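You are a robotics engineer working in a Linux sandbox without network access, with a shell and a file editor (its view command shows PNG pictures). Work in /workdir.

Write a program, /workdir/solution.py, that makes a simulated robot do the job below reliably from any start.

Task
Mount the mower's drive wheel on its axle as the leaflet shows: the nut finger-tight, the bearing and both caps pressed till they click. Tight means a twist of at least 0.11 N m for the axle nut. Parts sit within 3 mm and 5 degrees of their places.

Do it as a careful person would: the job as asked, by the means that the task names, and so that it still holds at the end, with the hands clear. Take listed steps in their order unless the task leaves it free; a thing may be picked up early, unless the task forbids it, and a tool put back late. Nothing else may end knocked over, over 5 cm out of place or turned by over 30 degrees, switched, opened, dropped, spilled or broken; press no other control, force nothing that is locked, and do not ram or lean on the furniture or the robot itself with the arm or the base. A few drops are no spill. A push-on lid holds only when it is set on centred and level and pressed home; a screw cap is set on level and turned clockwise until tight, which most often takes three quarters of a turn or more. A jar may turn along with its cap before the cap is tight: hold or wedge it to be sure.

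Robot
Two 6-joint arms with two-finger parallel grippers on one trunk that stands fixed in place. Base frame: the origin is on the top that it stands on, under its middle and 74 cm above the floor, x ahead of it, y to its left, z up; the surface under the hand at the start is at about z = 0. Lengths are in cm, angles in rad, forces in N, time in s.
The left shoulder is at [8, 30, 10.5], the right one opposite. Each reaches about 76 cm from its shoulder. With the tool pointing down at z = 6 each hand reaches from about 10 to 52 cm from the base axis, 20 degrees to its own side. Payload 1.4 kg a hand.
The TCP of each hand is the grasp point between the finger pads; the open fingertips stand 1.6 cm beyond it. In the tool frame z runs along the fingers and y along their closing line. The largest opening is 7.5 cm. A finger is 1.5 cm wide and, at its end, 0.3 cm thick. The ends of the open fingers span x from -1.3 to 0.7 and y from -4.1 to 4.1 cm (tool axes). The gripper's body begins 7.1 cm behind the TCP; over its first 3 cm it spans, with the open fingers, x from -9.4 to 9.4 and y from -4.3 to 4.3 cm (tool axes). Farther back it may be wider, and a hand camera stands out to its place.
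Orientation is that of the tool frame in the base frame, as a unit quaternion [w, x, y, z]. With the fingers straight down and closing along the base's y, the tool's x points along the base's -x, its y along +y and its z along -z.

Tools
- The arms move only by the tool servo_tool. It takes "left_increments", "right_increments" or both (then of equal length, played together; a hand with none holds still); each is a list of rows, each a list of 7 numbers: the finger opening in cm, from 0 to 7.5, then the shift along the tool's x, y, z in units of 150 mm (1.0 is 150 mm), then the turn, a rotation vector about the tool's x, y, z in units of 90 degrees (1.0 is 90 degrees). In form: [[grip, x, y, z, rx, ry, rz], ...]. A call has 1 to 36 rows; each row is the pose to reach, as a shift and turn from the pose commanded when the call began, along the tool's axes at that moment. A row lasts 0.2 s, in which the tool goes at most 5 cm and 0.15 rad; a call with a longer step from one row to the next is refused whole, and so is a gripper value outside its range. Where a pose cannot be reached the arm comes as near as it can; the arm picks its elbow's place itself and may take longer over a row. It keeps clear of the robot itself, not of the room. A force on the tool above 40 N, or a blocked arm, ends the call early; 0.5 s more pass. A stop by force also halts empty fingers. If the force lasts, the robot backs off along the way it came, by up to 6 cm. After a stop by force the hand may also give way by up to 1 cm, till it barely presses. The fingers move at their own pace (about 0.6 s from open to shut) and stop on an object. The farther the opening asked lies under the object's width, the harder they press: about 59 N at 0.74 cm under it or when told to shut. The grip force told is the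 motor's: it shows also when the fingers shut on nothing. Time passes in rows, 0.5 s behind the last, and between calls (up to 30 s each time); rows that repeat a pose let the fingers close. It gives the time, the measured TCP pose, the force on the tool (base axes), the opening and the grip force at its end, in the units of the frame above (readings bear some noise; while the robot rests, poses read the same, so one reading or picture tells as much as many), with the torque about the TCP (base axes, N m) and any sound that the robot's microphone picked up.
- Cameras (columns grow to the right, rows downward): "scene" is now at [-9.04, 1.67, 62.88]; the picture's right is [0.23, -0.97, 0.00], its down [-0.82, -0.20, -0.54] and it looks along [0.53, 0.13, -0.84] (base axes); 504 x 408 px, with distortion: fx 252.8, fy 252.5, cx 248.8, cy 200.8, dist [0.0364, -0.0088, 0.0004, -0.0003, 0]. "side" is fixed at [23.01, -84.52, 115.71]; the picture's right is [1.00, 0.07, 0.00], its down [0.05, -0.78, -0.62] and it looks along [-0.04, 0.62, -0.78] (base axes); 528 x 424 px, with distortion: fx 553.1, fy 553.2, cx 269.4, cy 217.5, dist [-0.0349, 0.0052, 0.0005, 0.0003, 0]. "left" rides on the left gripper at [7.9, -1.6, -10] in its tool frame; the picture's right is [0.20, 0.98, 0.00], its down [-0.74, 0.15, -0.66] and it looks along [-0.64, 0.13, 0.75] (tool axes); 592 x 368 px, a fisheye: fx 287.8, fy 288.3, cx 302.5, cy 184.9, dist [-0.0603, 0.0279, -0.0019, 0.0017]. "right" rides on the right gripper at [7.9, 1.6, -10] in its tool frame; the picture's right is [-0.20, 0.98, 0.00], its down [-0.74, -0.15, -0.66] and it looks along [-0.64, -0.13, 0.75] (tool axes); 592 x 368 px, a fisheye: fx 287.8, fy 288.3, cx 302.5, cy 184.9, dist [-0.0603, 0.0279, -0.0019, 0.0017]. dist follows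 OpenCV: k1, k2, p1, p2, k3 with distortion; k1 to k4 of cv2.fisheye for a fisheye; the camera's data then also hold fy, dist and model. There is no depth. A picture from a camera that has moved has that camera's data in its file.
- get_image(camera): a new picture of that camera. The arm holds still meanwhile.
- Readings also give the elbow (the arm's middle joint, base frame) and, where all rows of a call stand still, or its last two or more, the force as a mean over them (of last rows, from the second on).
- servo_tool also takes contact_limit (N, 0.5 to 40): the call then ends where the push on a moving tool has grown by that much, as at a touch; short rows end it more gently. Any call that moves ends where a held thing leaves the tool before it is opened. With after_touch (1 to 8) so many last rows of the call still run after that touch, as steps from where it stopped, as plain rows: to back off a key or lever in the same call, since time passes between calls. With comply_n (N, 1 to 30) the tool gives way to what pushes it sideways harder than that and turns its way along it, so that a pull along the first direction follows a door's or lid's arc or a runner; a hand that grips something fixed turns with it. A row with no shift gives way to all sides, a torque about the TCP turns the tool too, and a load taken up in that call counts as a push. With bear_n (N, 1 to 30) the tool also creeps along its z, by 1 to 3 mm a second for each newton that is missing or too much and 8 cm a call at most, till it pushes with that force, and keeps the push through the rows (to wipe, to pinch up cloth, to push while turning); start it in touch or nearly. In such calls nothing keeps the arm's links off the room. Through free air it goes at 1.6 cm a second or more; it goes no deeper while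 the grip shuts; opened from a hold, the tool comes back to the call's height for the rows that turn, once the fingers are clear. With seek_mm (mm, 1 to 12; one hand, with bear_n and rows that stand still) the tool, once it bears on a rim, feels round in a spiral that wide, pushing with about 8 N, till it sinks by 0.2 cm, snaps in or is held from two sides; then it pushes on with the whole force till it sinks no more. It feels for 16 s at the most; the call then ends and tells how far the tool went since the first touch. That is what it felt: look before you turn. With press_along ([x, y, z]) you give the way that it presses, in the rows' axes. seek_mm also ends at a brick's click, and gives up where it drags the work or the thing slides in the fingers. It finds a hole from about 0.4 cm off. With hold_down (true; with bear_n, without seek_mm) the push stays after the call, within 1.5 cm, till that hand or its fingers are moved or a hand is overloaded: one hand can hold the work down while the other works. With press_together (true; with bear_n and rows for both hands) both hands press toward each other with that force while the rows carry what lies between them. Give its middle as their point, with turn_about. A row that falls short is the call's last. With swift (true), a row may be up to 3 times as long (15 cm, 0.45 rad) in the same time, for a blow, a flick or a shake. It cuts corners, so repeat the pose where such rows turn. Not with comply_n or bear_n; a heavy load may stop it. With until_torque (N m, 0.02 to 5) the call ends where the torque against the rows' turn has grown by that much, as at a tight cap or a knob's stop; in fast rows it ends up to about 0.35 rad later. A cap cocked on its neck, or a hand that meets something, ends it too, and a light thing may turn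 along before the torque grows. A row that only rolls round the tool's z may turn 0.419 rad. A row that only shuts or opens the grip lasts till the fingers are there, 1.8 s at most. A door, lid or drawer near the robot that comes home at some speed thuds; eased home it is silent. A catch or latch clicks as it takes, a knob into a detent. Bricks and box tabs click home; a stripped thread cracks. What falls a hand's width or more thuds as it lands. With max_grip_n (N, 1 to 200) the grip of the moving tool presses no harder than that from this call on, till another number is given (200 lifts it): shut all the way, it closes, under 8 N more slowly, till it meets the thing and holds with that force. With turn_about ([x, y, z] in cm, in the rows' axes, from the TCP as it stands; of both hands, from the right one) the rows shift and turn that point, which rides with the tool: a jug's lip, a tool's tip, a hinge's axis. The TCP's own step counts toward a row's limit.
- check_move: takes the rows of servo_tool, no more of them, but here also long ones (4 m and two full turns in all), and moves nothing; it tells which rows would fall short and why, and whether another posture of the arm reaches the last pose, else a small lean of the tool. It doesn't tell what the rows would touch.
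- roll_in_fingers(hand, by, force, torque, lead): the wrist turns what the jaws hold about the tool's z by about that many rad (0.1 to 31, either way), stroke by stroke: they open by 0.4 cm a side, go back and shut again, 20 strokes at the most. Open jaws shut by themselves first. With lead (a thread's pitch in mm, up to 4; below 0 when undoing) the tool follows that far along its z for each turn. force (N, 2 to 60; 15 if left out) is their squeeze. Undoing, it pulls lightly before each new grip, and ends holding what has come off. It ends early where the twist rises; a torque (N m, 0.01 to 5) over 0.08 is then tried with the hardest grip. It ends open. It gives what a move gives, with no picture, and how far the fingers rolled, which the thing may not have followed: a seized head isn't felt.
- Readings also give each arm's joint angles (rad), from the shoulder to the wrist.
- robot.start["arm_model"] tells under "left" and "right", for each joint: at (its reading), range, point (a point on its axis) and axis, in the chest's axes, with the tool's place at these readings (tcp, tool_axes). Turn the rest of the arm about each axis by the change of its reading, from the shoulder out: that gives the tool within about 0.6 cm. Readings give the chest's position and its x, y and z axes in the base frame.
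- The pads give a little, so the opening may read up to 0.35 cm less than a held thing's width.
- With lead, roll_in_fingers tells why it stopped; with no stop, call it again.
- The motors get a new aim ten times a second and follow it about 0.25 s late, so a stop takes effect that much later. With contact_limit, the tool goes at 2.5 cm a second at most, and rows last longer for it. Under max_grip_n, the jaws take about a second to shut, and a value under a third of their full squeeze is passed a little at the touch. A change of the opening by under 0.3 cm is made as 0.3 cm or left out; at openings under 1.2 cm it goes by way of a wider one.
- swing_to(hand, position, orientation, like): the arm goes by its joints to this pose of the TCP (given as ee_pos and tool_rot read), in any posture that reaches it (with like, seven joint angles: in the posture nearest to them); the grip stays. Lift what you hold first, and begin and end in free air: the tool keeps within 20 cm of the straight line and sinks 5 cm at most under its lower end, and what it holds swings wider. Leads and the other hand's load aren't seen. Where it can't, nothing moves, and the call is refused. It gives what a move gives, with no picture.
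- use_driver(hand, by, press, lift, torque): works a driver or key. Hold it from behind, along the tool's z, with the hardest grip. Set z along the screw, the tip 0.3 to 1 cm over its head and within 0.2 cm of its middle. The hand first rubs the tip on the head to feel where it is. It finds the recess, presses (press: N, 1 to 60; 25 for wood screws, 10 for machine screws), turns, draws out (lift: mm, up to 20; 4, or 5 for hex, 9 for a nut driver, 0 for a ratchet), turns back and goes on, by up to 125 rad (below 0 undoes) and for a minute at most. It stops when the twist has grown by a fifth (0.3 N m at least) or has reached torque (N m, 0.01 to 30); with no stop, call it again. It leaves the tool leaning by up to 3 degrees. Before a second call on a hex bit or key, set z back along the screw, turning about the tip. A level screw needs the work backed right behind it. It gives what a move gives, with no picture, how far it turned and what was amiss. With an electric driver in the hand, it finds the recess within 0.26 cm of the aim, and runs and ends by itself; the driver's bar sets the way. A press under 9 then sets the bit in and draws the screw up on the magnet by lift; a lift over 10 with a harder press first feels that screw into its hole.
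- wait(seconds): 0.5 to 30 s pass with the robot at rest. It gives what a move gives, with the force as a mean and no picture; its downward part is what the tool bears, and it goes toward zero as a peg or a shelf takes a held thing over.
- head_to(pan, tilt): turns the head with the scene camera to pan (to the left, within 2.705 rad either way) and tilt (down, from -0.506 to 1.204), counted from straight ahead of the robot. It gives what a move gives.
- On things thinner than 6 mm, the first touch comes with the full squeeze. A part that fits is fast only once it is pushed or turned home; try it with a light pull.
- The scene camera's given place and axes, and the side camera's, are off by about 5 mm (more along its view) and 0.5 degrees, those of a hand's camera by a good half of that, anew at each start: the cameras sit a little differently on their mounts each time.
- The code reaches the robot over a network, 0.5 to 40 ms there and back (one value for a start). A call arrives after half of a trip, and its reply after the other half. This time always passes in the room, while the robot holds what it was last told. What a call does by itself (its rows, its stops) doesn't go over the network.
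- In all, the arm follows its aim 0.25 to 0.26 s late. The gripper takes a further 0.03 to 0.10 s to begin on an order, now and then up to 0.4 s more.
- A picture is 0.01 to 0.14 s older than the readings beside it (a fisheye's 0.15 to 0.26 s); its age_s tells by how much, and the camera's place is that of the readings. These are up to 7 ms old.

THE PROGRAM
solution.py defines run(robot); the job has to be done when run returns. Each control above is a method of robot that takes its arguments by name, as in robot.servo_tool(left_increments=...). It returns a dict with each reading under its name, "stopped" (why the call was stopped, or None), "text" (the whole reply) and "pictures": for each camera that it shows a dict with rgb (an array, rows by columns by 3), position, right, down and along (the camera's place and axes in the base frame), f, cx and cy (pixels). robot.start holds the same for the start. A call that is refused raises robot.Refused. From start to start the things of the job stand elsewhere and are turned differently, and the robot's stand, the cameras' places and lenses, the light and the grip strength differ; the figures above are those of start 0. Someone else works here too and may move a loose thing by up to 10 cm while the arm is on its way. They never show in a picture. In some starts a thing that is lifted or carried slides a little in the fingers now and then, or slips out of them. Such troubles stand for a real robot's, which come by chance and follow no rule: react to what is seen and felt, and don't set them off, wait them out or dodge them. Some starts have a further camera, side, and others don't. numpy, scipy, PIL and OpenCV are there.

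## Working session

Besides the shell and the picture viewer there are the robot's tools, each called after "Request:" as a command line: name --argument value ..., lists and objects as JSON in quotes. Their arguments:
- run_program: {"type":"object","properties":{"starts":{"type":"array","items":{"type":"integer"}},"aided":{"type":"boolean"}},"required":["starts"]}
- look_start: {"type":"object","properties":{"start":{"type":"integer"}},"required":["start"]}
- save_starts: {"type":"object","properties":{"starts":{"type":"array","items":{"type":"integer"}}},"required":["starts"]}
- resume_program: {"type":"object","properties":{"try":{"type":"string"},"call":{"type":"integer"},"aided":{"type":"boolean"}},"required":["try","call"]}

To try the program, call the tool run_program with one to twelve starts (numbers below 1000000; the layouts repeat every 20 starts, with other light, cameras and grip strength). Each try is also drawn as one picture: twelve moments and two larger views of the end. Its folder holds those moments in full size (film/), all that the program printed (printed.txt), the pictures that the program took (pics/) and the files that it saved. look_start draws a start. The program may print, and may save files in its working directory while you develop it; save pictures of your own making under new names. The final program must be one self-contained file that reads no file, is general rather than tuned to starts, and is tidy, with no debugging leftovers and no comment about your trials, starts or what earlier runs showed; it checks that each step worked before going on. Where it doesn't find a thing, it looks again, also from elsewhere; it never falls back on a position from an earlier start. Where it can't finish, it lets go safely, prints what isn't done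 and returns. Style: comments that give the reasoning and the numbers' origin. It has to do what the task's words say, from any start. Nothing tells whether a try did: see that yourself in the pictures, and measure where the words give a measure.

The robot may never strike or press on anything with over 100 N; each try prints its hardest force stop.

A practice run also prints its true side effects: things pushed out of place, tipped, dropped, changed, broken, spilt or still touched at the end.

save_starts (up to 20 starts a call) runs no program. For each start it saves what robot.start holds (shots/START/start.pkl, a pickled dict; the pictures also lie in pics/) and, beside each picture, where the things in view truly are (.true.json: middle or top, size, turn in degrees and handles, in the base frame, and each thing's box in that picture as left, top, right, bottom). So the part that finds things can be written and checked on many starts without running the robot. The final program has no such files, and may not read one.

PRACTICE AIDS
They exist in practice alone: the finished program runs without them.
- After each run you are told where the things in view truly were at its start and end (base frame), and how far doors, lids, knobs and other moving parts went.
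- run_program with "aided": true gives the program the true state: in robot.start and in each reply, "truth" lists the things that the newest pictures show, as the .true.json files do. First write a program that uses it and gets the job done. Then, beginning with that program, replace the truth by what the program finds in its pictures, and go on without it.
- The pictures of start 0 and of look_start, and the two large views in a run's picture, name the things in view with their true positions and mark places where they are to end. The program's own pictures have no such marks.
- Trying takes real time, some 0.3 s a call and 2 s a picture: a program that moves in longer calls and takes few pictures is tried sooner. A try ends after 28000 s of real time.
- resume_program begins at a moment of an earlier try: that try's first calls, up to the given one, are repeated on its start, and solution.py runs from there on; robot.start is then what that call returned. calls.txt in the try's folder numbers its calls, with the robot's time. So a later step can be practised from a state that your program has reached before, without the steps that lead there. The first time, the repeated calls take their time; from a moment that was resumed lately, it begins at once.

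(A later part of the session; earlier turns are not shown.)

```bash
cd /workdir && ls && wc -l src/*.py && cat build.py && ls runs | tail -20
```

```text
build.py
dev
pics
runs
shots
solution.py
src
start0
  266 src/a_geometry.py
  155 src/b_things.py
  299 src/c_arm.py
   90 src/d_room.py
  217 src/e_finding.py
  338 src/f_bench.py
  518 src/g_job.py
 1883 total
import glob,sys,re
src=''.join(open(f).read() for f in sorted(glob.glob('/workdir/src/[a-z]_*.py')))
open('/workdir/dev/core.py','w').write(src)
if 'final' in sys.argv:
    out=''.join(l for l in src.splitlines(True) if not l.rstrip().endswith('# DBG'))
    open('/workdir/solution.py','w').write(out)
039_start0
039_start1
039_start13
039_start18
039_start2
039_start3
039_start4
039_start5
039_start7
039_start8
040_start0
040_start1
040_start13
040_start18
040_start2
040_start3
040_start4
040_start5
040_start7
040_start8
```

```bash
cd /workdir && cat src/a_geometry.py src/b_things.py src/c_arm.py
```

```text
"""Mounts the mower's drive wheel as the leaflet shows.

The order is: dust shield, pinion gear, pinion cap, wheel, bearing, axle nut, hub cap.

The head camera finds the base and the parts by their colour and maps what else stands on the
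bench. The arms' readings are millimetres and degrees off, so each arm is first calibrated on the
base with its own camera, and every grip and every seat is then measured close up by fitting an
edge model of the part to the picture. The arm nearer to the axle mounts; the other one hands over
what lies out of its reach by way of the bench. A step counts as done only when the part is seen on
its seat and, where it should, has clicked or come tight; otherwise it is taken up again.
"""
import re
from functools import partial
from itertools import chain

import cv2
import numpy as np
from scipy.ndimage import distance_transform_edt
from scipy.optimize import least_squares
from scipy.spatial.transform import Rotation

# ---------------------------------------------------------------- poses (4 x 4 matrices, cm)

UP = np.array([0., 0., 1.])
inv = np.linalg.inv
norm = np.linalg.norm
rad = np.radians


class Trouble(Exception):
    """A step did not work; the text says what was seen."""


def frame(shift=(0, 0, 0), turn=(0, 0, 0)):
    """Pose from a shift and a rotation vector; both may be stacked."""
    shift, turn = np.broadcast_arrays(np.asarray(shift, float), np.asarray(turn, float))
    T = np.zeros(shift.shape[:-1] + (4, 4))
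    T[..., :3, :3] = Rotation.from_rotvec(turn.reshape(-1, 3).copy()).as_matrix().reshape(shift.shape + (3,))
    T[..., :3, 3] = shift
    T[..., 3, 3] = 1
    return T


def twist(T):
    """Shift and rotation vector of a pose: the inverse of frame()."""
    turn = Rotation.from_matrix(T[..., :3, :3].reshape(-1, 3, 3)).as_rotvec()
    return np.concatenate([T[..., :3, 3], turn.reshape(T.shape[:-2] + (3,))], -1)


def nudge(x):
    return frame(x[..., :3], x[..., 3:])


def put(T, points):
    """Points carried by a pose (or by each of a stack of poses)."""
    return points @ T[..., :3, :3].swapaxes(-1, -2) + T[..., None, :3, 3]


def flat(x, y, yaw=0., z=0.):
    return frame((x, y, z), yaw * UP)


def raised(T, height):
    return frame(np.multiply.outer(height, UP)) @ T


def spun(T, angles):
    return T @ frame(turn=np.multiply.outer(angles, UP))


def yaw_of(T):
    return np.arctan2(T[..., 1, 0], T[..., 0, 0])


def wrap(angle):
    return (angle + np.pi) % (2 * np.pi) - np.pi


def ring(radius, z, count=16):
    a = np.arange(count) * 2 * np.pi / count
    return np.c_[radius * np.cos(a), radius * np.sin(a), np.full(count, z)]


def box(xs, ys, zs):
    return np.array([(x, y, z) for x in xs for y in ys for z in zs], float)


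# ---------------------------------------------------------------- cameras

class Camera:
    """One picture with its lens and the pose it was taken from."""

    def __init__(self, picture):
        self.rgb = picture['rgb'].astype(np.float32)
        self.pose = frame(picture['position'], Rotation.from_matrix(
            np.array([picture['right'], picture['down'], picture['along']]).T).as_rotvec())
        self.focal = np.array([picture['f'], picture.get('fy', picture['f'])])
        self.centre = np.array([picture['cx'], picture['cy']])
        self.dist = np.array(picture['dist'])
        self.fisheye = picture['model'] == 'fisheye'
        self.hidden = np.zeros(self.rgb.shape[:2], np.uint8)

    def project(self, points):
        X = (points - self.pose[:3, 3]) @ self.pose[:3, :3]
        k = self.dist
        if self.fisheye:
            r = np.hypot(X[..., 0], X[..., 1]) + 1e-9
            t = np.minimum(np.arctan2(r, X[..., 2]), 1.5)
            xy = X[..., :2] * (t * np.polyval([*k[::-1], 1], t * t) / r)[..., None]
        else:
            x, y = np.moveaxis((X[..., :2] / np.maximum(X[..., 2:], 1e-3)).clip(-9, 9), -1, 0)
            r2 = np.minimum(x * x + y * y, 4)
            d = np.polyval([k[4], k[1], k[0], 1], r2)
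            xy = np.stack([x * d + 2 * k[2] * x * y + k[3] * (r2 + 2 * x * x),
                           y * d + k[2] * (r2 + 2 * y * y) + 2 * k[3] * x * y], -1)
        return xy * self.focal + self.centre

    def eye(self, T):
        """Where the camera is, in the frame of a thing."""
        return (inv(T) @ self.pose)[:3, 3]

    def cover(self, bodies):
        """The pixels that convex bodies (lists of points) cover."""
        mask = np.zeros_like(self.hidden)
        for points in bodies:
            way = points - self.pose[:3, 3]
            ahead = way @ self.pose[:3, 2] > .2 * norm(way, axis=1)
            if ahead.any():
                cv2.fillConvexPoly(mask, cv2.convexHull(self.project(points[ahead]).round().astype(np.int32)), 1)
        return mask

    def hide(self, bodies):
        self.hidden |= self.cover(bodies)

    def sees(self, uv):
        rows, columns = self.hidden.shape
        u, v = np.moveaxis(uv.round().astype(int), -1, 0)
        inside = (u > 3) & (u < columns - 4) & (v > 3) & (v < rows - 4)
        if self.fisheye:                     # the lens's circle ends 60 degrees off its axis
            inside &= norm((uv - self.centre) / self.focal, axis=-1) < 0.97
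        return inside & (self.hidden[v.clip(0, rows - 1), u.clip(0, columns - 1)] == 0)


def sample(image, uv, how=cv2.INTER_LINEAR):
    uv = uv.astype(np.float32)
    return cv2.remap(image, uv[..., 0], uv[..., 1], how, borderMode=cv2.BORDER_REPLICATE)


# ---------------------------------------------------------------- edge models
# A model is a table of edge points: place, tangent, outward direction, and the colour by which
# the inside outshines the outside (all zero: any change of colour counts).

LIGHT = np.full(3, 1 / 3)
DARK = -LIGHT
RED = np.array([1, -.7, -.3])
ORANGE = np.array([1., 0, -1])
BRASS = np.array([.2, .8, -1])
GREY = np.array([-1., 0, 1])
ANY = np.zeros(3)


def arc(radius, z, colour, count, middle=0., half=np.pi, at=(0, 0)):
    a = middle + half * (2 * (np.arange(count) + .5) / count - 1)
    out = np.c_[np.cos(a), np.sin(a), 0 * a]
    return np.c_[radius * out + (*at, z), np.cross(UP, out), out, np.tile(colour, (count, 1))]


def edge(a, b, out, colour, count):
    a, b = np.array(a, float), np.array(b, float)
    points = a + np.outer((np.arange(count) + .5) / count, b - a)
    return np.c_[points, np.tile(np.r_[(b - a) / norm(b - a), out, colour], (count, 1))]


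def flanks(radius, z0, z1, eye, colour, count, at=(0, 0)):
    """The two sides of an upright cylinder as seen from the eye."""
    way = eye[:2] - at
    half = np.arccos(min(radius / norm(way), .99))
    sides = []
    for a in np.arctan2(way[1], way[0]) + np.array([-half, half]):
        out = np.array([np.cos(a), np.sin(a), 0])
        sides.append(edge(radius * out + (*at, z0), radius * out + (*at, z1), out, colour, count))
    return np.concatenate(sides)


def near(radius, z, eye, colour, count, half=1.3):
    return arc(radius, z, colour, count, np.arctan2(eye[1], eye[0]), half)


def far(radius, z, eye, colour, count, half=1.4):
    return near(radius, z, -eye, colour, count, half)


def image_edges(cam, T, model):
    """Pixel, unit tangent and outward unit normal of each model point."""
    uv = cam.project(put(T, model[:, :3]))
    along = cam.project(put(T, model[:, :3] + .01 * model[:, 3:6])) - uv
    out = cam.project(put(T, model[:, :3] + .01 * model[:, 6:9])) - uv
    along /= norm(along, axis=1, keepdims=True) + 1e-12
    normal = np.c_[along[:, 1], -along[:, 0]]
    return uv, along, normal * np.sign((normal * out).sum(1, keepdims=True))


def contrast(step, colour):
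    """How strongly a step in colour (last axis) speaks for edges of these colours."""
    return np.where(colour.any(-1), (step * colour).sum(-1), norm(step, axis=-1) / 1.7)


def measure(cam, T, model, reach):
    """Finds each model edge within `reach` pixels, to a fraction of a pixel."""
    uv, along, normal = image_edges(cam, T, model)
    s = np.arange(-reach - 1, reach + 1.01, .5)
    line = uv[:, None] + s[:, None] * normal[:, None]
    profile = sum(sample(cam.rgb, line + k * along[:, None], cv2.INTER_CUBIC) for k in (-.8, 0, .8)) / 3
    step = contrast(profile[:, :-2] - profile[:, 2:], model[:, None, 9:])
    mid = step[:, 1:-1]
    peaks = np.where((mid >= step[:, :-2]) & (mid >= step[:, 2:]), mid * np.exp(-.5 * (s[2:-2] / reach) ** 2), -1)
    best, each = peaks.argmax(1), np.arange(len(model))
    a, b, c = (step[each, best + k] for k in range(3))
    offset = s[best + 2] + .25 * (a - c) / np.minimum(a - 2 * b + c, -1e-6)
    seen = cam.sees(uv)
    return uv + offset[:, None] * normal, normal, seen, seen & (peaks.max(1) > 0) & (b > 2), b


def strengths(cam, T, model, shifts, blur):
    """The mean edge strength (0 to 1) under a model, for each of many shifts (base frame)."""
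    smooth = cv2.GaussianBlur(cam.rgb, (0, 0), blur)
    _, _, normal = image_edges(cam, T, model)
    uv = cam.project(put(T, model[:, :3]) + shifts[:, None])
    step = sample(smooth, uv - .5 * normal) - sample(smooth, uv + .5 * normal)
    return (np.tanh(contrast(step, model[:, 9:]) / 5) * cam.sees(uv)).mean(1)


def scan(cam, T, model, shifts, blur=1.2):
    """The best of these shifts: its strength and the pose."""
    score = strengths(cam, T, model, shifts, blur)
    return score.max(), frame(shifts[score.argmax()]) @ T


def lattice(reach, step, heights=(0.,)):
    a = np.arange(-reach, reach + 1e-6, step)
    return np.stack(np.meshgrid(a, a, heights), -1).reshape(-1, 3)


class Fit:
    """A model laid on a picture. `spread` says how far each of the six coordinates may give."""

    def __init__(self, cam, edges, T, spread, reaches=(4, 3, 2, 1.5)):
        x, stiffness = np.zeros(6), np.diag(1 / np.asarray(spread, float) ** 2)
        steps = nudge(1e-4 * np.r_[np.zeros((1, 6)), np.eye(6)])
        for reach in reaches:
            model = edges(cam.eye(T @ nudge(x)))
            found, normal, seen, good, strength = measure(cam, T @ nudge(x), model, reach)
            for _ in range(3):
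                self.pose = T @ nudge(x)
                misses = ((cam.project(put(self.pose @ steps, model[:, :3])) - found) * normal).sum(-1)
                miss, slope = misses[0], (misses[1:] - misses[0]).T / 1e-4
                # Edges are good to half a pixel; those that miss by more count less and less.
                weight = good / (1 + (3 * miss / reach) ** 2) / .5
                self.slope, self.miss = slope * weight[:, None], miss * weight
                x = x - np.linalg.solve(self.slope.T @ self.slope + stiffness,
                                        self.slope.T @ self.miss + stiffness @ x)
        self.agree = good & (np.abs(miss) < .8)
        self.seen = seen.mean()
        self.share = self.agree.sum() / max(seen.sum(), 1)
        self.merit = (self.agree * np.tanh(strength / 8) - .3 * seen).sum()        # to compare different models
        self.points = put(self.pose, model[:, :3])  # DBG


# ---------------------------------------------------------------- the things of the job
# All sizes were measured from pictures of the parts. Each thing's frame stands on its underside,
# on its axis; the base's x runs from the axle to the drive shaft.

BOARD_TOP = 1.8
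ARM_TOP = BOARD_TOP + .48            # the red arm that carries axle and shaft
AXLE_TOP = BOARD_TOP + 6.72
THREAD = 1.22                        # its length; under it the axle is thicker
SHAFT_TOP = BOARD_TOP + 2.59
SHAFT_X = 5.0
BOARD_X, BOARD_Y = (-3.994, 8.354), (-12.948, 9.382)


def base_edges(eye):
    (x0, x1), (y0, y1), z, shaft = BOARD_X, BOARD_Y, BOARD_TOP, (SHAFT_X, 0)
    rows = [edge((x0, y0, z), (x0, y1, z), (-1, 0, 0), LIGHT, 30), edge((x1, y0, z), (x1, y1, z), (1, 0, 0), LIGHT, 30),
            edge((x0, y0, z), (x1, y0, z), (0, -1, 0), LIGHT, 16), edge((x0, y1, z), (x1, y1, z), (0, 1, 0), LIGHT, 16),
            arc(2.0, ARM_TOP, RED, 20, np.pi, np.pi / 2), arc(2.4, ARM_TOP, RED, 20, 0, np.pi / 2, shaft),
            flanks(.6, ARM_TOP + .5, AXLE_TOP - 1.6, eye, ANY, 8), axle_tip_edges(eye),
            flanks(.58, ARM_TOP + .3, SHAFT_TOP - .3, eye, ANY, 5, shaft)]
    rows += [arc(.394, z + .07, (-1, 0, .6), 12, at=(x, y)) for x in (-2.91, 7.27) for y in (-11.87, 8.304)]
    # The lever's detent holes lie on a circle round the shaft.
    rows += [arc(.323, z, DARK, 12, at=(SHAFT_X + 8.6 * np.cos(a), 8.6 * np.sin(a)))
             for a in rad([-73.9, -83.9, -111.9, -121.9, -131.9])]
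    return np.concatenate(rows)


def axle_tip_edges(eye):
    return np.concatenate([arc(.4, AXLE_TOP, ANY, 16), flanks(.5, AXLE_TOP - .9, AXLE_TOP - .3, eye, ANY, 3)])


def shield_edges(eye):
    return np.concatenate([arc(7.2, .2, GREY + DARK, 60), arc(.665, .2, LIGHT - GREY, 16, at=(SHAFT_X, 0)),
                           arc(.652, 1.59, DARK, 14), near(1.21, 1.59, eye, LIGHT, 16), near(1.21, .2, eye, DARK, 16)])


def gear_edges(eye):
    rows = [arc(.6, 1.4, DARK, 16)]
    for a in np.arange(13) * 2 * np.pi / 13:
        out, side = np.array([np.cos(a), np.sin(a), 0]), np.array([-np.sin(a), np.cos(a), 0])
        rows += [edge(1.15 * out + s * .192 * side + 1.4 * UP, 1.45 * out + s * .125 * side + 1.4 * UP, s * side, ANY, 2)
                 for s in (-1, 1)]
        rows.append(arc(1.5, 1.4, ANY, 1, a))
    return np.concatenate(rows)


def pinion_cap_edges(eye):
    return np.concatenate([far(.935, .87, eye, ORANGE, 16), near(.935, 0, eye, ORANGE, 16, 1.4),
                           flanks(.935, .2, .7, eye, ORANGE, 3)])


def wheel_edges(eye):
    return np.concatenate([arc(7.272, 4.1, LIGHT, 48), far(6.848, 4.07, eye, DARK, 30, 2.), arc(2.095, 4.27, ANY, 24),
                           arc(1.44, 4.28, DARK, 20), far(.642, 3.38, eye, DARK, 10, 1.5), near(2.49, 3.31, eye, ANY, 12),
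                           near(2.54, 2.86, eye, ANY, 12), near(2.108, 3.39, eye, ANY, 12)])


def bearing_edges(eye):
    return np.concatenate([far(1.61, 1.14, eye, ANY, 24, 1.7), near(1.61, 1.08, eye, ANY, 16), arc(1.194, 1.2, DARK, 24),
                           arc(.86, 1.2, LIGHT, 20), arc(.64, 1.2, ANY, 16), near(1.39, 0, eye, ANY, 10, 1.)])


def nut_edges(eye):
    rows = [arc(.535, 1.2, ANY, 14), near(1.12, .15, eye, BRASS, 16, 1.7)]
    for a in np.arange(6) * np.pi / 3:
        out, side = np.array([np.cos(a), np.sin(a), 0]), np.array([-np.sin(a), np.cos(a), 0])
        middle = .848 * out + 1.15 * UP
        rows.append(edge(middle - .39 * side, middle + .39 * side, out, ANY, 3))
    return np.concatenate(rows)


def hub_cap_edges(eye):
    return np.concatenate([far(2.495, 2.66, eye, RED, 24), near(2.495, 0, eye, RED, 24, 1.4),
                           flanks(2.495, .4, 2.2, eye, RED, 8)])


class Part:
    def __init__(self, name, edges, shape, repeat, width, tips, seat, entry, x=0.):
        self.name, self.edges = name, edges
        self.upright, self.tumbled, self.slant = self, False, np.eye(4)      # see Fallen
        self.shape = shape                   # stacked cylinders: (radius, from z, to z)
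< truncated lines 350-438 >
...3]


class Place:
    """Where a thing rests: x, y, yaw, and a z that takes up the arm's error there. `spread` is the trust in the first guess."""

    def __init__(self, x, y, yaw=0., z=0., spread=(1., 1., .2, .15)):
        self.guess, self.spread = np.array([x, y, yaw, z], float), np.array(spread)
        self.at = self.guess.copy()

    @property
    def pose(self):
        return flat(*self.at)


class Arm:
    """Moves by true poses: what the camera has seen corrects what the motors read."""

    def __init__(self, job, side, start):
        self.job, self.side = job, side
        model, chest = start['arm_model'][side], np.array(start['chest position'])
        self.rest, self.range = np.array(model['at'])[JOINTS], np.array(model['range'])[JOINTS]
        self.range[2, 0] = .35                       # the elbow is straight at 0.24, where the arm cannot be steered
        self.points, self.axes = np.array(model['point'])[JOINTS] + chest, np.array(model['axis'])[JOINTS]
        self.axes /= norm(self.axes, axis=1, keepdims=True)
        self.screws = np.zeros((6, 4, 4))
        self.screws[:, :3, :3] = np.cross(np.eye(3), self.axes[:, None])
        self.screws[:, :3, 3] = np.cross(self.points, self.axes)
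        self.tool = frame(chest + model['tcp'], Rotation.from_matrix(np.transpose(model['tool_axes'])).as_rotvec())
        self.foot = self.points[0, :2]
        self.error, self.views = ERROR_MEAN.copy(), []
        self.grip = 7.5
        self.load, self.hold = None, None            # the part in the fingers and its pose in the tool frame
        self.aim = self.angles                       # joint angles of the commanded pose
        self.lag = np.zeros(6)                       # how far the command must lead for the joints to arrive

    # ---- readings

    def read(self, key):
        return self.job.reply[f'{self.side}_{key}']

    @property
    def reading(self):
        return frame(self.read('ee_pos'), Rotation.from_quat(np.roll(self.read('tool_rot'), -1)).as_rotvec())

    @property
    def angles(self):
        """Joint angles that fit the tool's place, which is read more finely than the joints."""
        return self.inverse(self.reading, np.array(self.read('joint angles'))[JOINTS], 3)[0]

    @property
    def pose(self):
        return self.true_pose(self.angles)

    @property
    def holds(self):
        """Whether the opening fits the part in the fingers; the pads give by up to 0.35 cm. A tumbled part may be caught any way."""
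        opening = self.read('opening')
        return self.load is not None and (opening > .5 if self.load.tumbled else -.45 < opening - self.load.width < .15)

    # ---- kinematics

    def links(self, q):
        a = (q - self.rest)[..., None, None]
        T = np.eye(4) + np.sin(a) * self.screws + (1 - np.cos(a)) * (self.screws @ self.screws)
        for i in range(1, 6):
            T[..., i, :, :] = T[..., i - 1, :, :] @ T[..., i, :, :]
        return T

    def forward(self, q):
        return self.links(q)[..., 5, :, :] @ self.tool

    def slope(self, links):
        """How the tool shifts and turns with each joint."""
        axes = (links[..., :3, :3] @ self.axes[..., None])[..., 0]
        points = put(links, self.points[:, None])[..., 0, :]
        return np.concatenate([np.cross(axes, (links[..., 5:, :, :] @ self.tool)[..., :3, 3] - points), axes], -1)

    def inverse(self, T, q, rounds=20):
        """Damped Newton steps; gives the angles and by how many cm they miss the pose."""
        q = np.broadcast_to(q, T.shape[:-2] + (6,)).copy()
        for _ in range(rounds):
            links = self.links(q)
            now = links[..., 5, :, :] @ self.tool
            miss = np.concatenate([T[..., :3, 3] - now[..., :3, 3], 20 * twist(T @ inv(now))[..., 3:]], -1)
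            if np.abs(miss).max(initial=0) < 1e-3:
                break
            slope = self.slope(links) * np.repeat([1, 20], 3)
            step = np.linalg.solve(slope @ slope.swapaxes(-1, -2) + .3 * np.eye(6), slope @ miss[..., None])[..., 0]
            q += step / np.maximum(1, np.abs(step).max(-1, keepdims=True) / .4)
            q[..., 2] = q[..., 2].clip(.1, 2.75)     # keep the elbow up and bent
        return q, norm(miss, axis=-1)

    def offsets(self, q, error):
        offsets = np.broadcast_to(error[:6], q.shape).copy()
        offsets[..., [1, 3]] += error[SAG] * np.sin(np.cumsum(q[..., 1:4], -1)[..., ::2])      # by each link's slant
        return offsets

    def true_pose(self, q, error=None):
        error = self.error if error is None else error
        foot = flat(*self.foot)
        return foot @ nudge(error[FOOT]) @ inv(foot) @ self.forward(q + self.offsets(q, error))

    def reach(self, T):
        """Angles that bring the real tool to these poses, and the room (rad) left to the joints' ends."""
        foot = flat(*self.foot)
        T = foot @ inv(nudge(self.error[FOOT])) @ inv(foot) @ T
        wrist = put(T, np.array([[-4.4, 0, -16.5]]))[..., 0, :]          # where the last two axes cross
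        bearing = self.bearing(wrist)
        q = np.broadcast_to([0, .6, 1.5, .9, np.pi / 2, 0], T.shape[:-2] + (6,)).copy()
        q[..., 0] = bearing * self.axes[0, 2]
        q[..., 5] = wrap(yaw_of(T @ DOWN) - bearing) * np.sign(self.axes[5, 2])
        q, miss = self.inverse(T, q)
        q = q - self.offsets(q - self.error[:6], self.error)
        room = np.minimum(q - self.range[:, 0], self.range[:, 1] - q).min(-1)
        return q, np.where(miss < .02, room, -1.)

    def roll(self, T):
        """The last joint's angle at these poses, counterclockwise from above."""
        return self.reach(T)[0][..., 5] * np.sign(self.axes[5, 2])

    def allowed(self, T):
        """Whether the robot's own guard, which keeps the arm off its body, lets the tool come down to a pose."""
        over, there = self.reach(raised(T, np.array([5., -.3])))[0]
        return 'body' not in self.job.call('check_move', **self.rows(np.r_[np.linspace(self.aim, over, 7)[1:], [there]]))['text']

    def bodies(self, margin=0.):
        """Convex bodies that hold the arm as it stands: foot, upper arm, forearm, wrist and hand."""
        q = self.angles
        joints = put(self.links(q + self.offsets(q, self.error)), self.points[:, None])[:, 0]
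        ball = np.concatenate([ring(np.cos(a), np.sin(a), 10) for a in rad([-75, -40, 0, 40, 75])])
        ends = [(joints[0] - 4 * UP, 4.8), (joints[1], 4.5), (.45 * joints[1] + .55 * joints[2], 3.4), (joints[2], 6.2),
                (joints[3], 4.), (joints[5], 4.5)]
        limbs = [np.r_[a + (r + margin) * ball, b + (s + margin) * ball] for (a, r), (b, s) in zip(ends, ends[1:])]
        return limbs + [put(self.pose, body) for body in finger_bodies(self.grip, margin) + [PALM, WRIST]]

    def bearing(self, points):
        return np.arctan2(points[..., 1] - self.foot[1], points[..., 0] - self.foot[0])

    # ---- pictures and calibration

    def look(self):
        """A picture from the hand, placed as truly as is known, with the gripper masked out."""
        cam = Camera(self.job.call('get_image', camera=self.side)['pictures'][self.side])
        cam.angles = self.inverse(cam.pose @ inv(MOUNTS[self.side]), self.angles, 3)[0]
        cam.opening = self.read('opening')
        self.job.record(self, cam)  # DBG
        return self.placed(cam)

    def camera_pose(self, q):
        return self.true_pose(q) @ MOUNTS[self.side] @ nudge(self.error[MOUNT])

    def placed(self, cam):
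        cam.tool = self.true_pose(cam.angles)
        cam.pose = self.camera_pose(cam.angles)
        cam.hidden[:] = 0
        cam.hide(put(cam.tool, body) for body in finger_bodies(cam.opening, .1) + [PALM])
        return cam

    def learn(self, cam, fit, place):
        """Keeps what a fit says about a thing's pose before the camera (place None: the fingers)."""
        u, s, vt = np.linalg.svd(fit.slope, full_matrices=False)
        slope, miss = s[:, None] * vt, u.T @ fit.miss
        soften = inv(np.linalg.cholesky(np.eye(6) + slope @ np.diag(VIEW_SPREAD ** 2) @ slope.T))
        self.views.append((cam.angles, place, inv(fit.pose) @ cam.pose, soften @ slope, soften @ miss))
        del self.views[12:-24]                       # the first, spread-out views and the newest ones stay

    def calibrate(self):
        """The arm's errors and the things' places that best explain all its pictures."""
        angles, owners, seen, slopes, misses = zip(*self.views)
        angles, seen, slopes, misses = map(np.array, (angles, seen, slopes, misses))
        places = list(dict.fromkeys(p for p in owners if p))
        index = np.array([places.index(p) if p else 0 for p in owners])
        fingers = np.array([p is None for p in owners])[:, None, None]
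        n = len(ERROR_MEAN)
        guess = np.concatenate([ERROR_MEAN] + [p.guess for p in places])
        spread = np.concatenate([ERROR_SPREAD] + [p.spread for p in places])

        def residuals(x):
            tools = self.true_pose(angles, x[:n])
            at = x[n:].reshape(-1, 4)
            things = np.where(fingers, tools, frame(at[:, [0, 1, 3]], at[:, [2]] * UP)[index])
            off = twist(seen @ inv(tools @ MOUNTS[self.side] @ nudge(x[MOUNT])) @ things)
            return np.r_[((slopes @ off[..., None])[..., 0] + misses).ravel(), (x - guess) / spread]

        start = np.concatenate([self.error] + [p.at for p in places])
        result = least_squares(residuals, start, x_scale=spread, loss='soft_l1', f_scale=2.5, max_nfev=12)
        self.error = result.x[:n]
        for place, at in zip(places, result.x[n:].reshape(-1, 4)):
            place.at = at
        self.job.log('calibrate', self.side, np.round(norm(result.fun[:6 * len(angles)].reshape(-1, 6), axis=1), 1)[-12:], 'dq', np.round(np.degrees(self.error[:8]), 2), 'foot', np.round(self.error[8:11], 2), np.round(np.degrees(self.error[11:13]), 2), 'mount', np.round(self.error[14:17], 2), 'last', np.round(places[index[-1]].at, 3))  # DBG

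    # ---- motion

    def rows(self, path):
        steps = twist(inv(self.forward(self.aim)) @ self.forward(path)) / ROW_UNITS
        return {self.side + '_increments': np.c_[np.full(len(path), self.grip), steps].tolist()}

    def send(self, path, rest=0, **options):
        """Commands a list of joint angles, one row each."""
        path = np.clip(np.r_[path, [path[-1]] * rest] if rest else path, self.range[:, 0] + .005, self.range[:, 1] - .005)
        for first in range(0, len(path), 22):        # 22 rows turn by less than half a circle
            piece = path[first:first + 22]
            reply = self.job.call('servo_tool', **self.rows(piece), **options)
            self.aim = piece[-1]
            if reply['stopped']:
                self.aim = self.angles
                raise Trouble(f"the {self.side} arm was stopped: {reply['stopped']}")
            short = reply.get(f'{self.side} hand out of reach, approached as far as the arm can', '')
            if str(len(piece)) in re.findall(r'\d+', short.partition('(')[0]):
                # The robot would count on from a pose that it does not tell, so it is sent to where it is.
                self.aim = self.angles
                self.job.call('swing_to', hand=self.side, position=self.read('ee_pos'), orientation=self.read('tool_rot'),
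                              like=self.read('joint angles'))
                raise Trouble(f'the {self.side} arm fell short: {short}')

    def follow(self, corners, speed=3., turn=.12, rest=0, **options):
        """Runs through these joint angles at up to `speed` cm and `turn` rad a row, easing in and out."""
        corners = np.r_[[self.aim], np.reshape(corners, (-1, 6)) + self.lag]
        path = np.concatenate([np.linspace(a, b, 12, endpoint=False) for a, b in zip(corners, corners[1:])] + [corners[-1:]])
        poses = self.forward(path)
        steps = twist(inv(poses[:-1]) @ poses[1:])
        rows = np.maximum(norm(steps[:, :3], axis=1) / speed, norm(steps[:, 3:], axis=1) / turn)
        length = np.r_[0, np.cumsum(rows + 1e-9)]
        count = int(np.ceil(length[-1])) + (2 if length[-1] > 1 else 0)
        pace = np.minimum(1, np.minimum(np.arange(count) + 1, count - np.arange(count)) * .4)
        when = np.cumsum(pace) / pace.sum() * length[-1]
        self.send(np.stack([np.interp(when, length, column) for column in path.T], 1), rest, **options)

    def line(self, goal, speed=1.5, rest=0, **options):
        """A straight move of the tool."""
        start = self.wanted
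        way = twist(inv(start) @ goal)
        count = 1 + int(norm(way[:3]) + 10 * norm(way[3:]))
        q, room = self.reach(start @ nudge(np.linspace(0, way, count + 1)[1:]))
        if room.min() < -.03:
            raise Trouble(f'the {self.side} arm cannot reach {goal[:3, 3].round(1)}')
        self.follow(q, speed, rest=rest, **options)

    def settle(self, goal, tolerance, tries=5):
        """Comes to rest exactly at a pose.

        Friction leaves each joint up to 0.015 rad short, so the command is led on by what is
        still missing, until the tool is within `tolerance` sideways."""
        q = self.reach(goal)[0]
        self.line(goal, .7, rest=1)
        for _ in range(tries):
            miss = twist(inv(self.pose) @ goal)
            if norm((goal[:3, :3] @ miss[:3]) * [1, 1, .6]) < tolerance and norm(miss[3:]) < rad(1):
                break
            self.steer(q, .8)
            self.follow([q], rest=1)
        self.job.log('  settled', _, np.round(twist(inv(self.pose) @ goal) * [1, 1, 1, 57.3, 57.3, 57.3], 2), 'lag', np.round(self.lag * 1e3, 1))  # DBG
        if norm((self.pose - goal)[:3, 3]) > 4.5 * tolerance:
            raise Trouble(f'something keeps the {self.side} hand from {goal[:3, 3].round(1)}')

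    def steer(self, q, share):
        self.lag = self.lag + (share * (q - self.angles)).clip(-.025, .025)

    def bear(self, force):
        """Presses straight down on what the tool touches.

        The wrist is far softer than the shoulder, so a command that merely lies lower would also
        tip the tool and push it sideways. Here each joint is led by its own share of the torque."""
        q = self.angles
        self.lag = -force * self.slope(self.links(q))[:, 2] / GAINS
        self.follow([q], .6, rest=2)

    @property
    def wanted(self):
        """The pose that the arm was last sent to."""
        return self.true_pose(self.aim - self.lag)

    def lift(self, rise):
        """Up from where the tool really is; at the end of its reach the arm is drawn in as well."""
        pose, self.lag = self.pose, np.zeros(6)
        inward = -flat(0, 0, self.bearing(pose[:3, 3]))[:3, 0]
        goals = frame(rise * (UP + np.outer([0, .3, .6, 1, 2], inward))) @ pose
        self.line(goals[(self.reach(goals)[1] > -.02).argmax()], 1., rest=2)

    def fingers(self, opening, **options):
        self.grip = float(np.clip(opening, 0, 7.5))
        self.send(np.array([self.aim] * 3), **options)
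```

```bash
cd /workdir && sed -n 78,160p src/b_things.py; sed -n 1,16p src/c_arm.py
```

```text
class Part:
    def __init__(self, name, edges, shape, repeat, width, tips, seat, entry, x=0.):
        self.name, self.edges = name, edges
        self.upright, self.tumbled, self.slant = self, False, np.eye(4)      # see Fallen
        self.shape = shape                   # stacked cylinders: (radius, from z, to z)
        self.repeat = repeat                 # turn after which it looks the same (0: round)
        self.width, self.tips = width, tips  # width where it is gripped, height of the fingertips there
        self.opening = min(7.5, width + 2.2)
        self.seat = seat                     # height of its underside when mounted
        self.place = frame((x, 0, seat))     # ... and its pose on the base
        self.entry = entry - seat            # how far over its seat it begins to slide on
        self.radius, self.height = max(s[0] for s in shape), max(s[2] for s in shape)
        self.clearance = self.height - tips + .7                             # how far up from the grip the fingertips clear it

    def bodies(self, T, margin=0.):
        return [put(T, np.r_[ring(r + margin, z0, 24), ring(r + margin, z1, 24)]) for r, z0, z1 in self.shape]


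class Wheel(Part):
    def bodies(self, T, margin=0.):
        """Its face lies 1.5 cm under hub and rim. The rim comes in pieces, as bodies are convex."""
        inner, outer = ring(6.8, 4.4 + margin, 24), ring(9.9 + margin, 4.4 + margin, 24)
        rim = [np.r_[inner[[i - 1, i]], outer[[i - 1, i]], outer[[i - 1, i]] * (1, 1, 0)] for i in range(24)]
        return super().bodies(T, margin) + [put(T, piece) for piece in rim]


SHIELD = Part('dust shield', shield_edges, [(7.2, 0, .2), (1.21, .2, 1.6)], 2 * np.pi, 2.42, .45, ARM_TOP, AXLE_TOP)
GEAR = Part('pinion gear', gear_edges, [(1.5, 0, 1.4)], 2 * np.pi / 13, 2.6, .35, 2.58, SHAFT_TOP, SHAFT_X)
PINION_CAP = Part('pinion cap', pinion_cap_edges, [(.95, 0, 1.)], 0, 1.9, .25, 4.0, SHAFT_TOP, SHAFT_X)
WHEEL = Wheel('drive wheel', wheel_edges, [(9.9, 0, 2.86), (2.6, 2.86, 4.4)], 0, 4.2, 3.68, 2.7, AXLE_TOP - 1.17)
BEARING = Part('wheel bearing', bearing_edges, [(1.39, 0, 1.), (1.6, 1., 1.2)], 0, 3.1, .6, 6.1, AXLE_TOP)
NUT = Part('axle nut', nut_edges, [(1.1, 0, .2), (.88, .2, 1.2)], np.pi / 3, 1.65, .58, 7.37, AXLE_TOP)
HUB_CAP = Part('hub cap', hub_cap_edges, [(2.5, 0, 2.9)], 0, 5.0, 1.2, 6.1, 6.97)
PARTS = [SHIELD, GEAR, PINION_CAP, WHEEL, BEARING, NUT, HUB_CAP]      # in the leaflet's order

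# ---------------------------------------------------------------- the gripper (tool frame)

TIP = 1.55                           # the fingertips stand this far beyond the TCP
# Cuts through a finger: z, least x, greatest x, thickness outward from its pad.
FINGER_CUTS = [(TIP, -.6, .65, .3), (-1.3, -3.3, .65, .8), (-3.6, -5.6, .7, 1.75), (-6.5, -9.6, .7, 3.9)]
FINGER_COLOUR = np.array([-1., -.1, .4])


def finger_edges(opening):
    rows = []
    for s in (-1, 1):
        def at(x, y, z):
            return x, s * (opening / 2 + y), z
        rows += [edge(at(.6, .295, 1.3), at(.6, .634, -.6), (0, s, 0), FINGER_COLOUR, 10),
                 edge(at(.6, .788, -1.3), at(.6, 1.742, -3.6), (0, s, 0), FINGER_COLOUR, 12),
                 edge(at(-.65, -.042, 1.3), at(-3.4, .113, -1.5), (0, -s, 0), FINGER_COLOUR, 14),
                 edge(at(.5, 0, TIP), at(-.3, 0, TIP), (0, -s, 0), FINGER_COLOUR, 5),
                 edge(at(.6, .06, 1.512), at(.6, .2, 1.512), UP, FINGER_COLOUR, 3)]
    return np.concatenate(rows)


def slab(cut0, cut1, step):
    """Points on the sides of a body between two rectangles (z, x0, x1, y0, y1)."""
    points = []
    for z, x0, x1, y0, y1 in np.linspace(cut0, cut1, 2 + int(abs(cut1[0] - cut0[0]) / step)):
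        xs, ys = (np.linspace(a, b, 2 + int(abs(b - a) / step)) for a, b in ((x0, x1), (y0, y1)))
        points += [(x, y, z) for x in xs for y in (y0, y1)] + [(x, y, z) for x in (x0, x1) for y in ys[1:-1]]
    return np.array(points)


def finger_bodies(opening, margin=0.):
    bodies = []
    for s in (-1, 1):
        cuts = [(z + margin, x0 - margin, x1 + margin, s * (opening / 2 - margin), s * (opening / 2 + y + margin))
                for z, x0, x1, y in FINGER_CUTS]
        bodies += [slab(a, b, 1.1) for a, b in zip(cuts, cuts[1:])]
    return bodies


PALM = slab((-7., -9.6, 1., -5.5, 5.5), (-10., -9.6, 1., -5.5, 5.5), 2.5)
WRIST = np.r_[slab((-7.1, 1., 9.4, -4.3, 4.3), (-10., 1., 9.4, -4.3, 4.3), 3.1),      # with the camera
              slab((-14., -8.4, 0., -4., 4.), (-24., -8.4, 0., -4., 4.), 5.1)]


# ---------------------------------------------------------------- an arm

DOWN = frame(turn=(0, np.pi, 0))     # fingers down, the hand camera on the robot's side
JOINTS = [0, 1, 3, 4, 5, 6]          # the third of the seven readings is no joint
ROW_UNITS = np.array([15.] * 3 + [np.pi / 2] * 3)
MOUNTS = {'left': frame((7.84, -1.635, -10.09), (-.5987, -.487, 1.3041)),
          'right': frame((7.84, 1.635, -10.09), (-.5139, -.632, 1.6901))}
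GAINS = np.array([8000.] * 3 + [1000.] * 3)      # N cm for each rad that a joint trails its command
# How the real arm differs from its readings, as its camera measures it: six joint offsets, the sag of
# shoulder and wrist, the place (as the head camera has it) and tilt of its foot, the camera's seat on its mount.
ERROR_MEAN = np.r_[[0.] * 6, rad([.44, .78]), [0.] * 3, rad([0, -.9, 0]), [0.] * 6]
ERROR_SPREAD = np.r_[[rad(2.5)] * 6, rad([.2, .25]), 1.5, 1., .15, rad([.3, .3, .01]), .25, .2, .33, [rad(.3)] * 3]
SAG, FOOT, MOUNT = slice(6, 8), slice(8, 14), slice(14, 20)
# What that model leaves unexplained in one picture.
```

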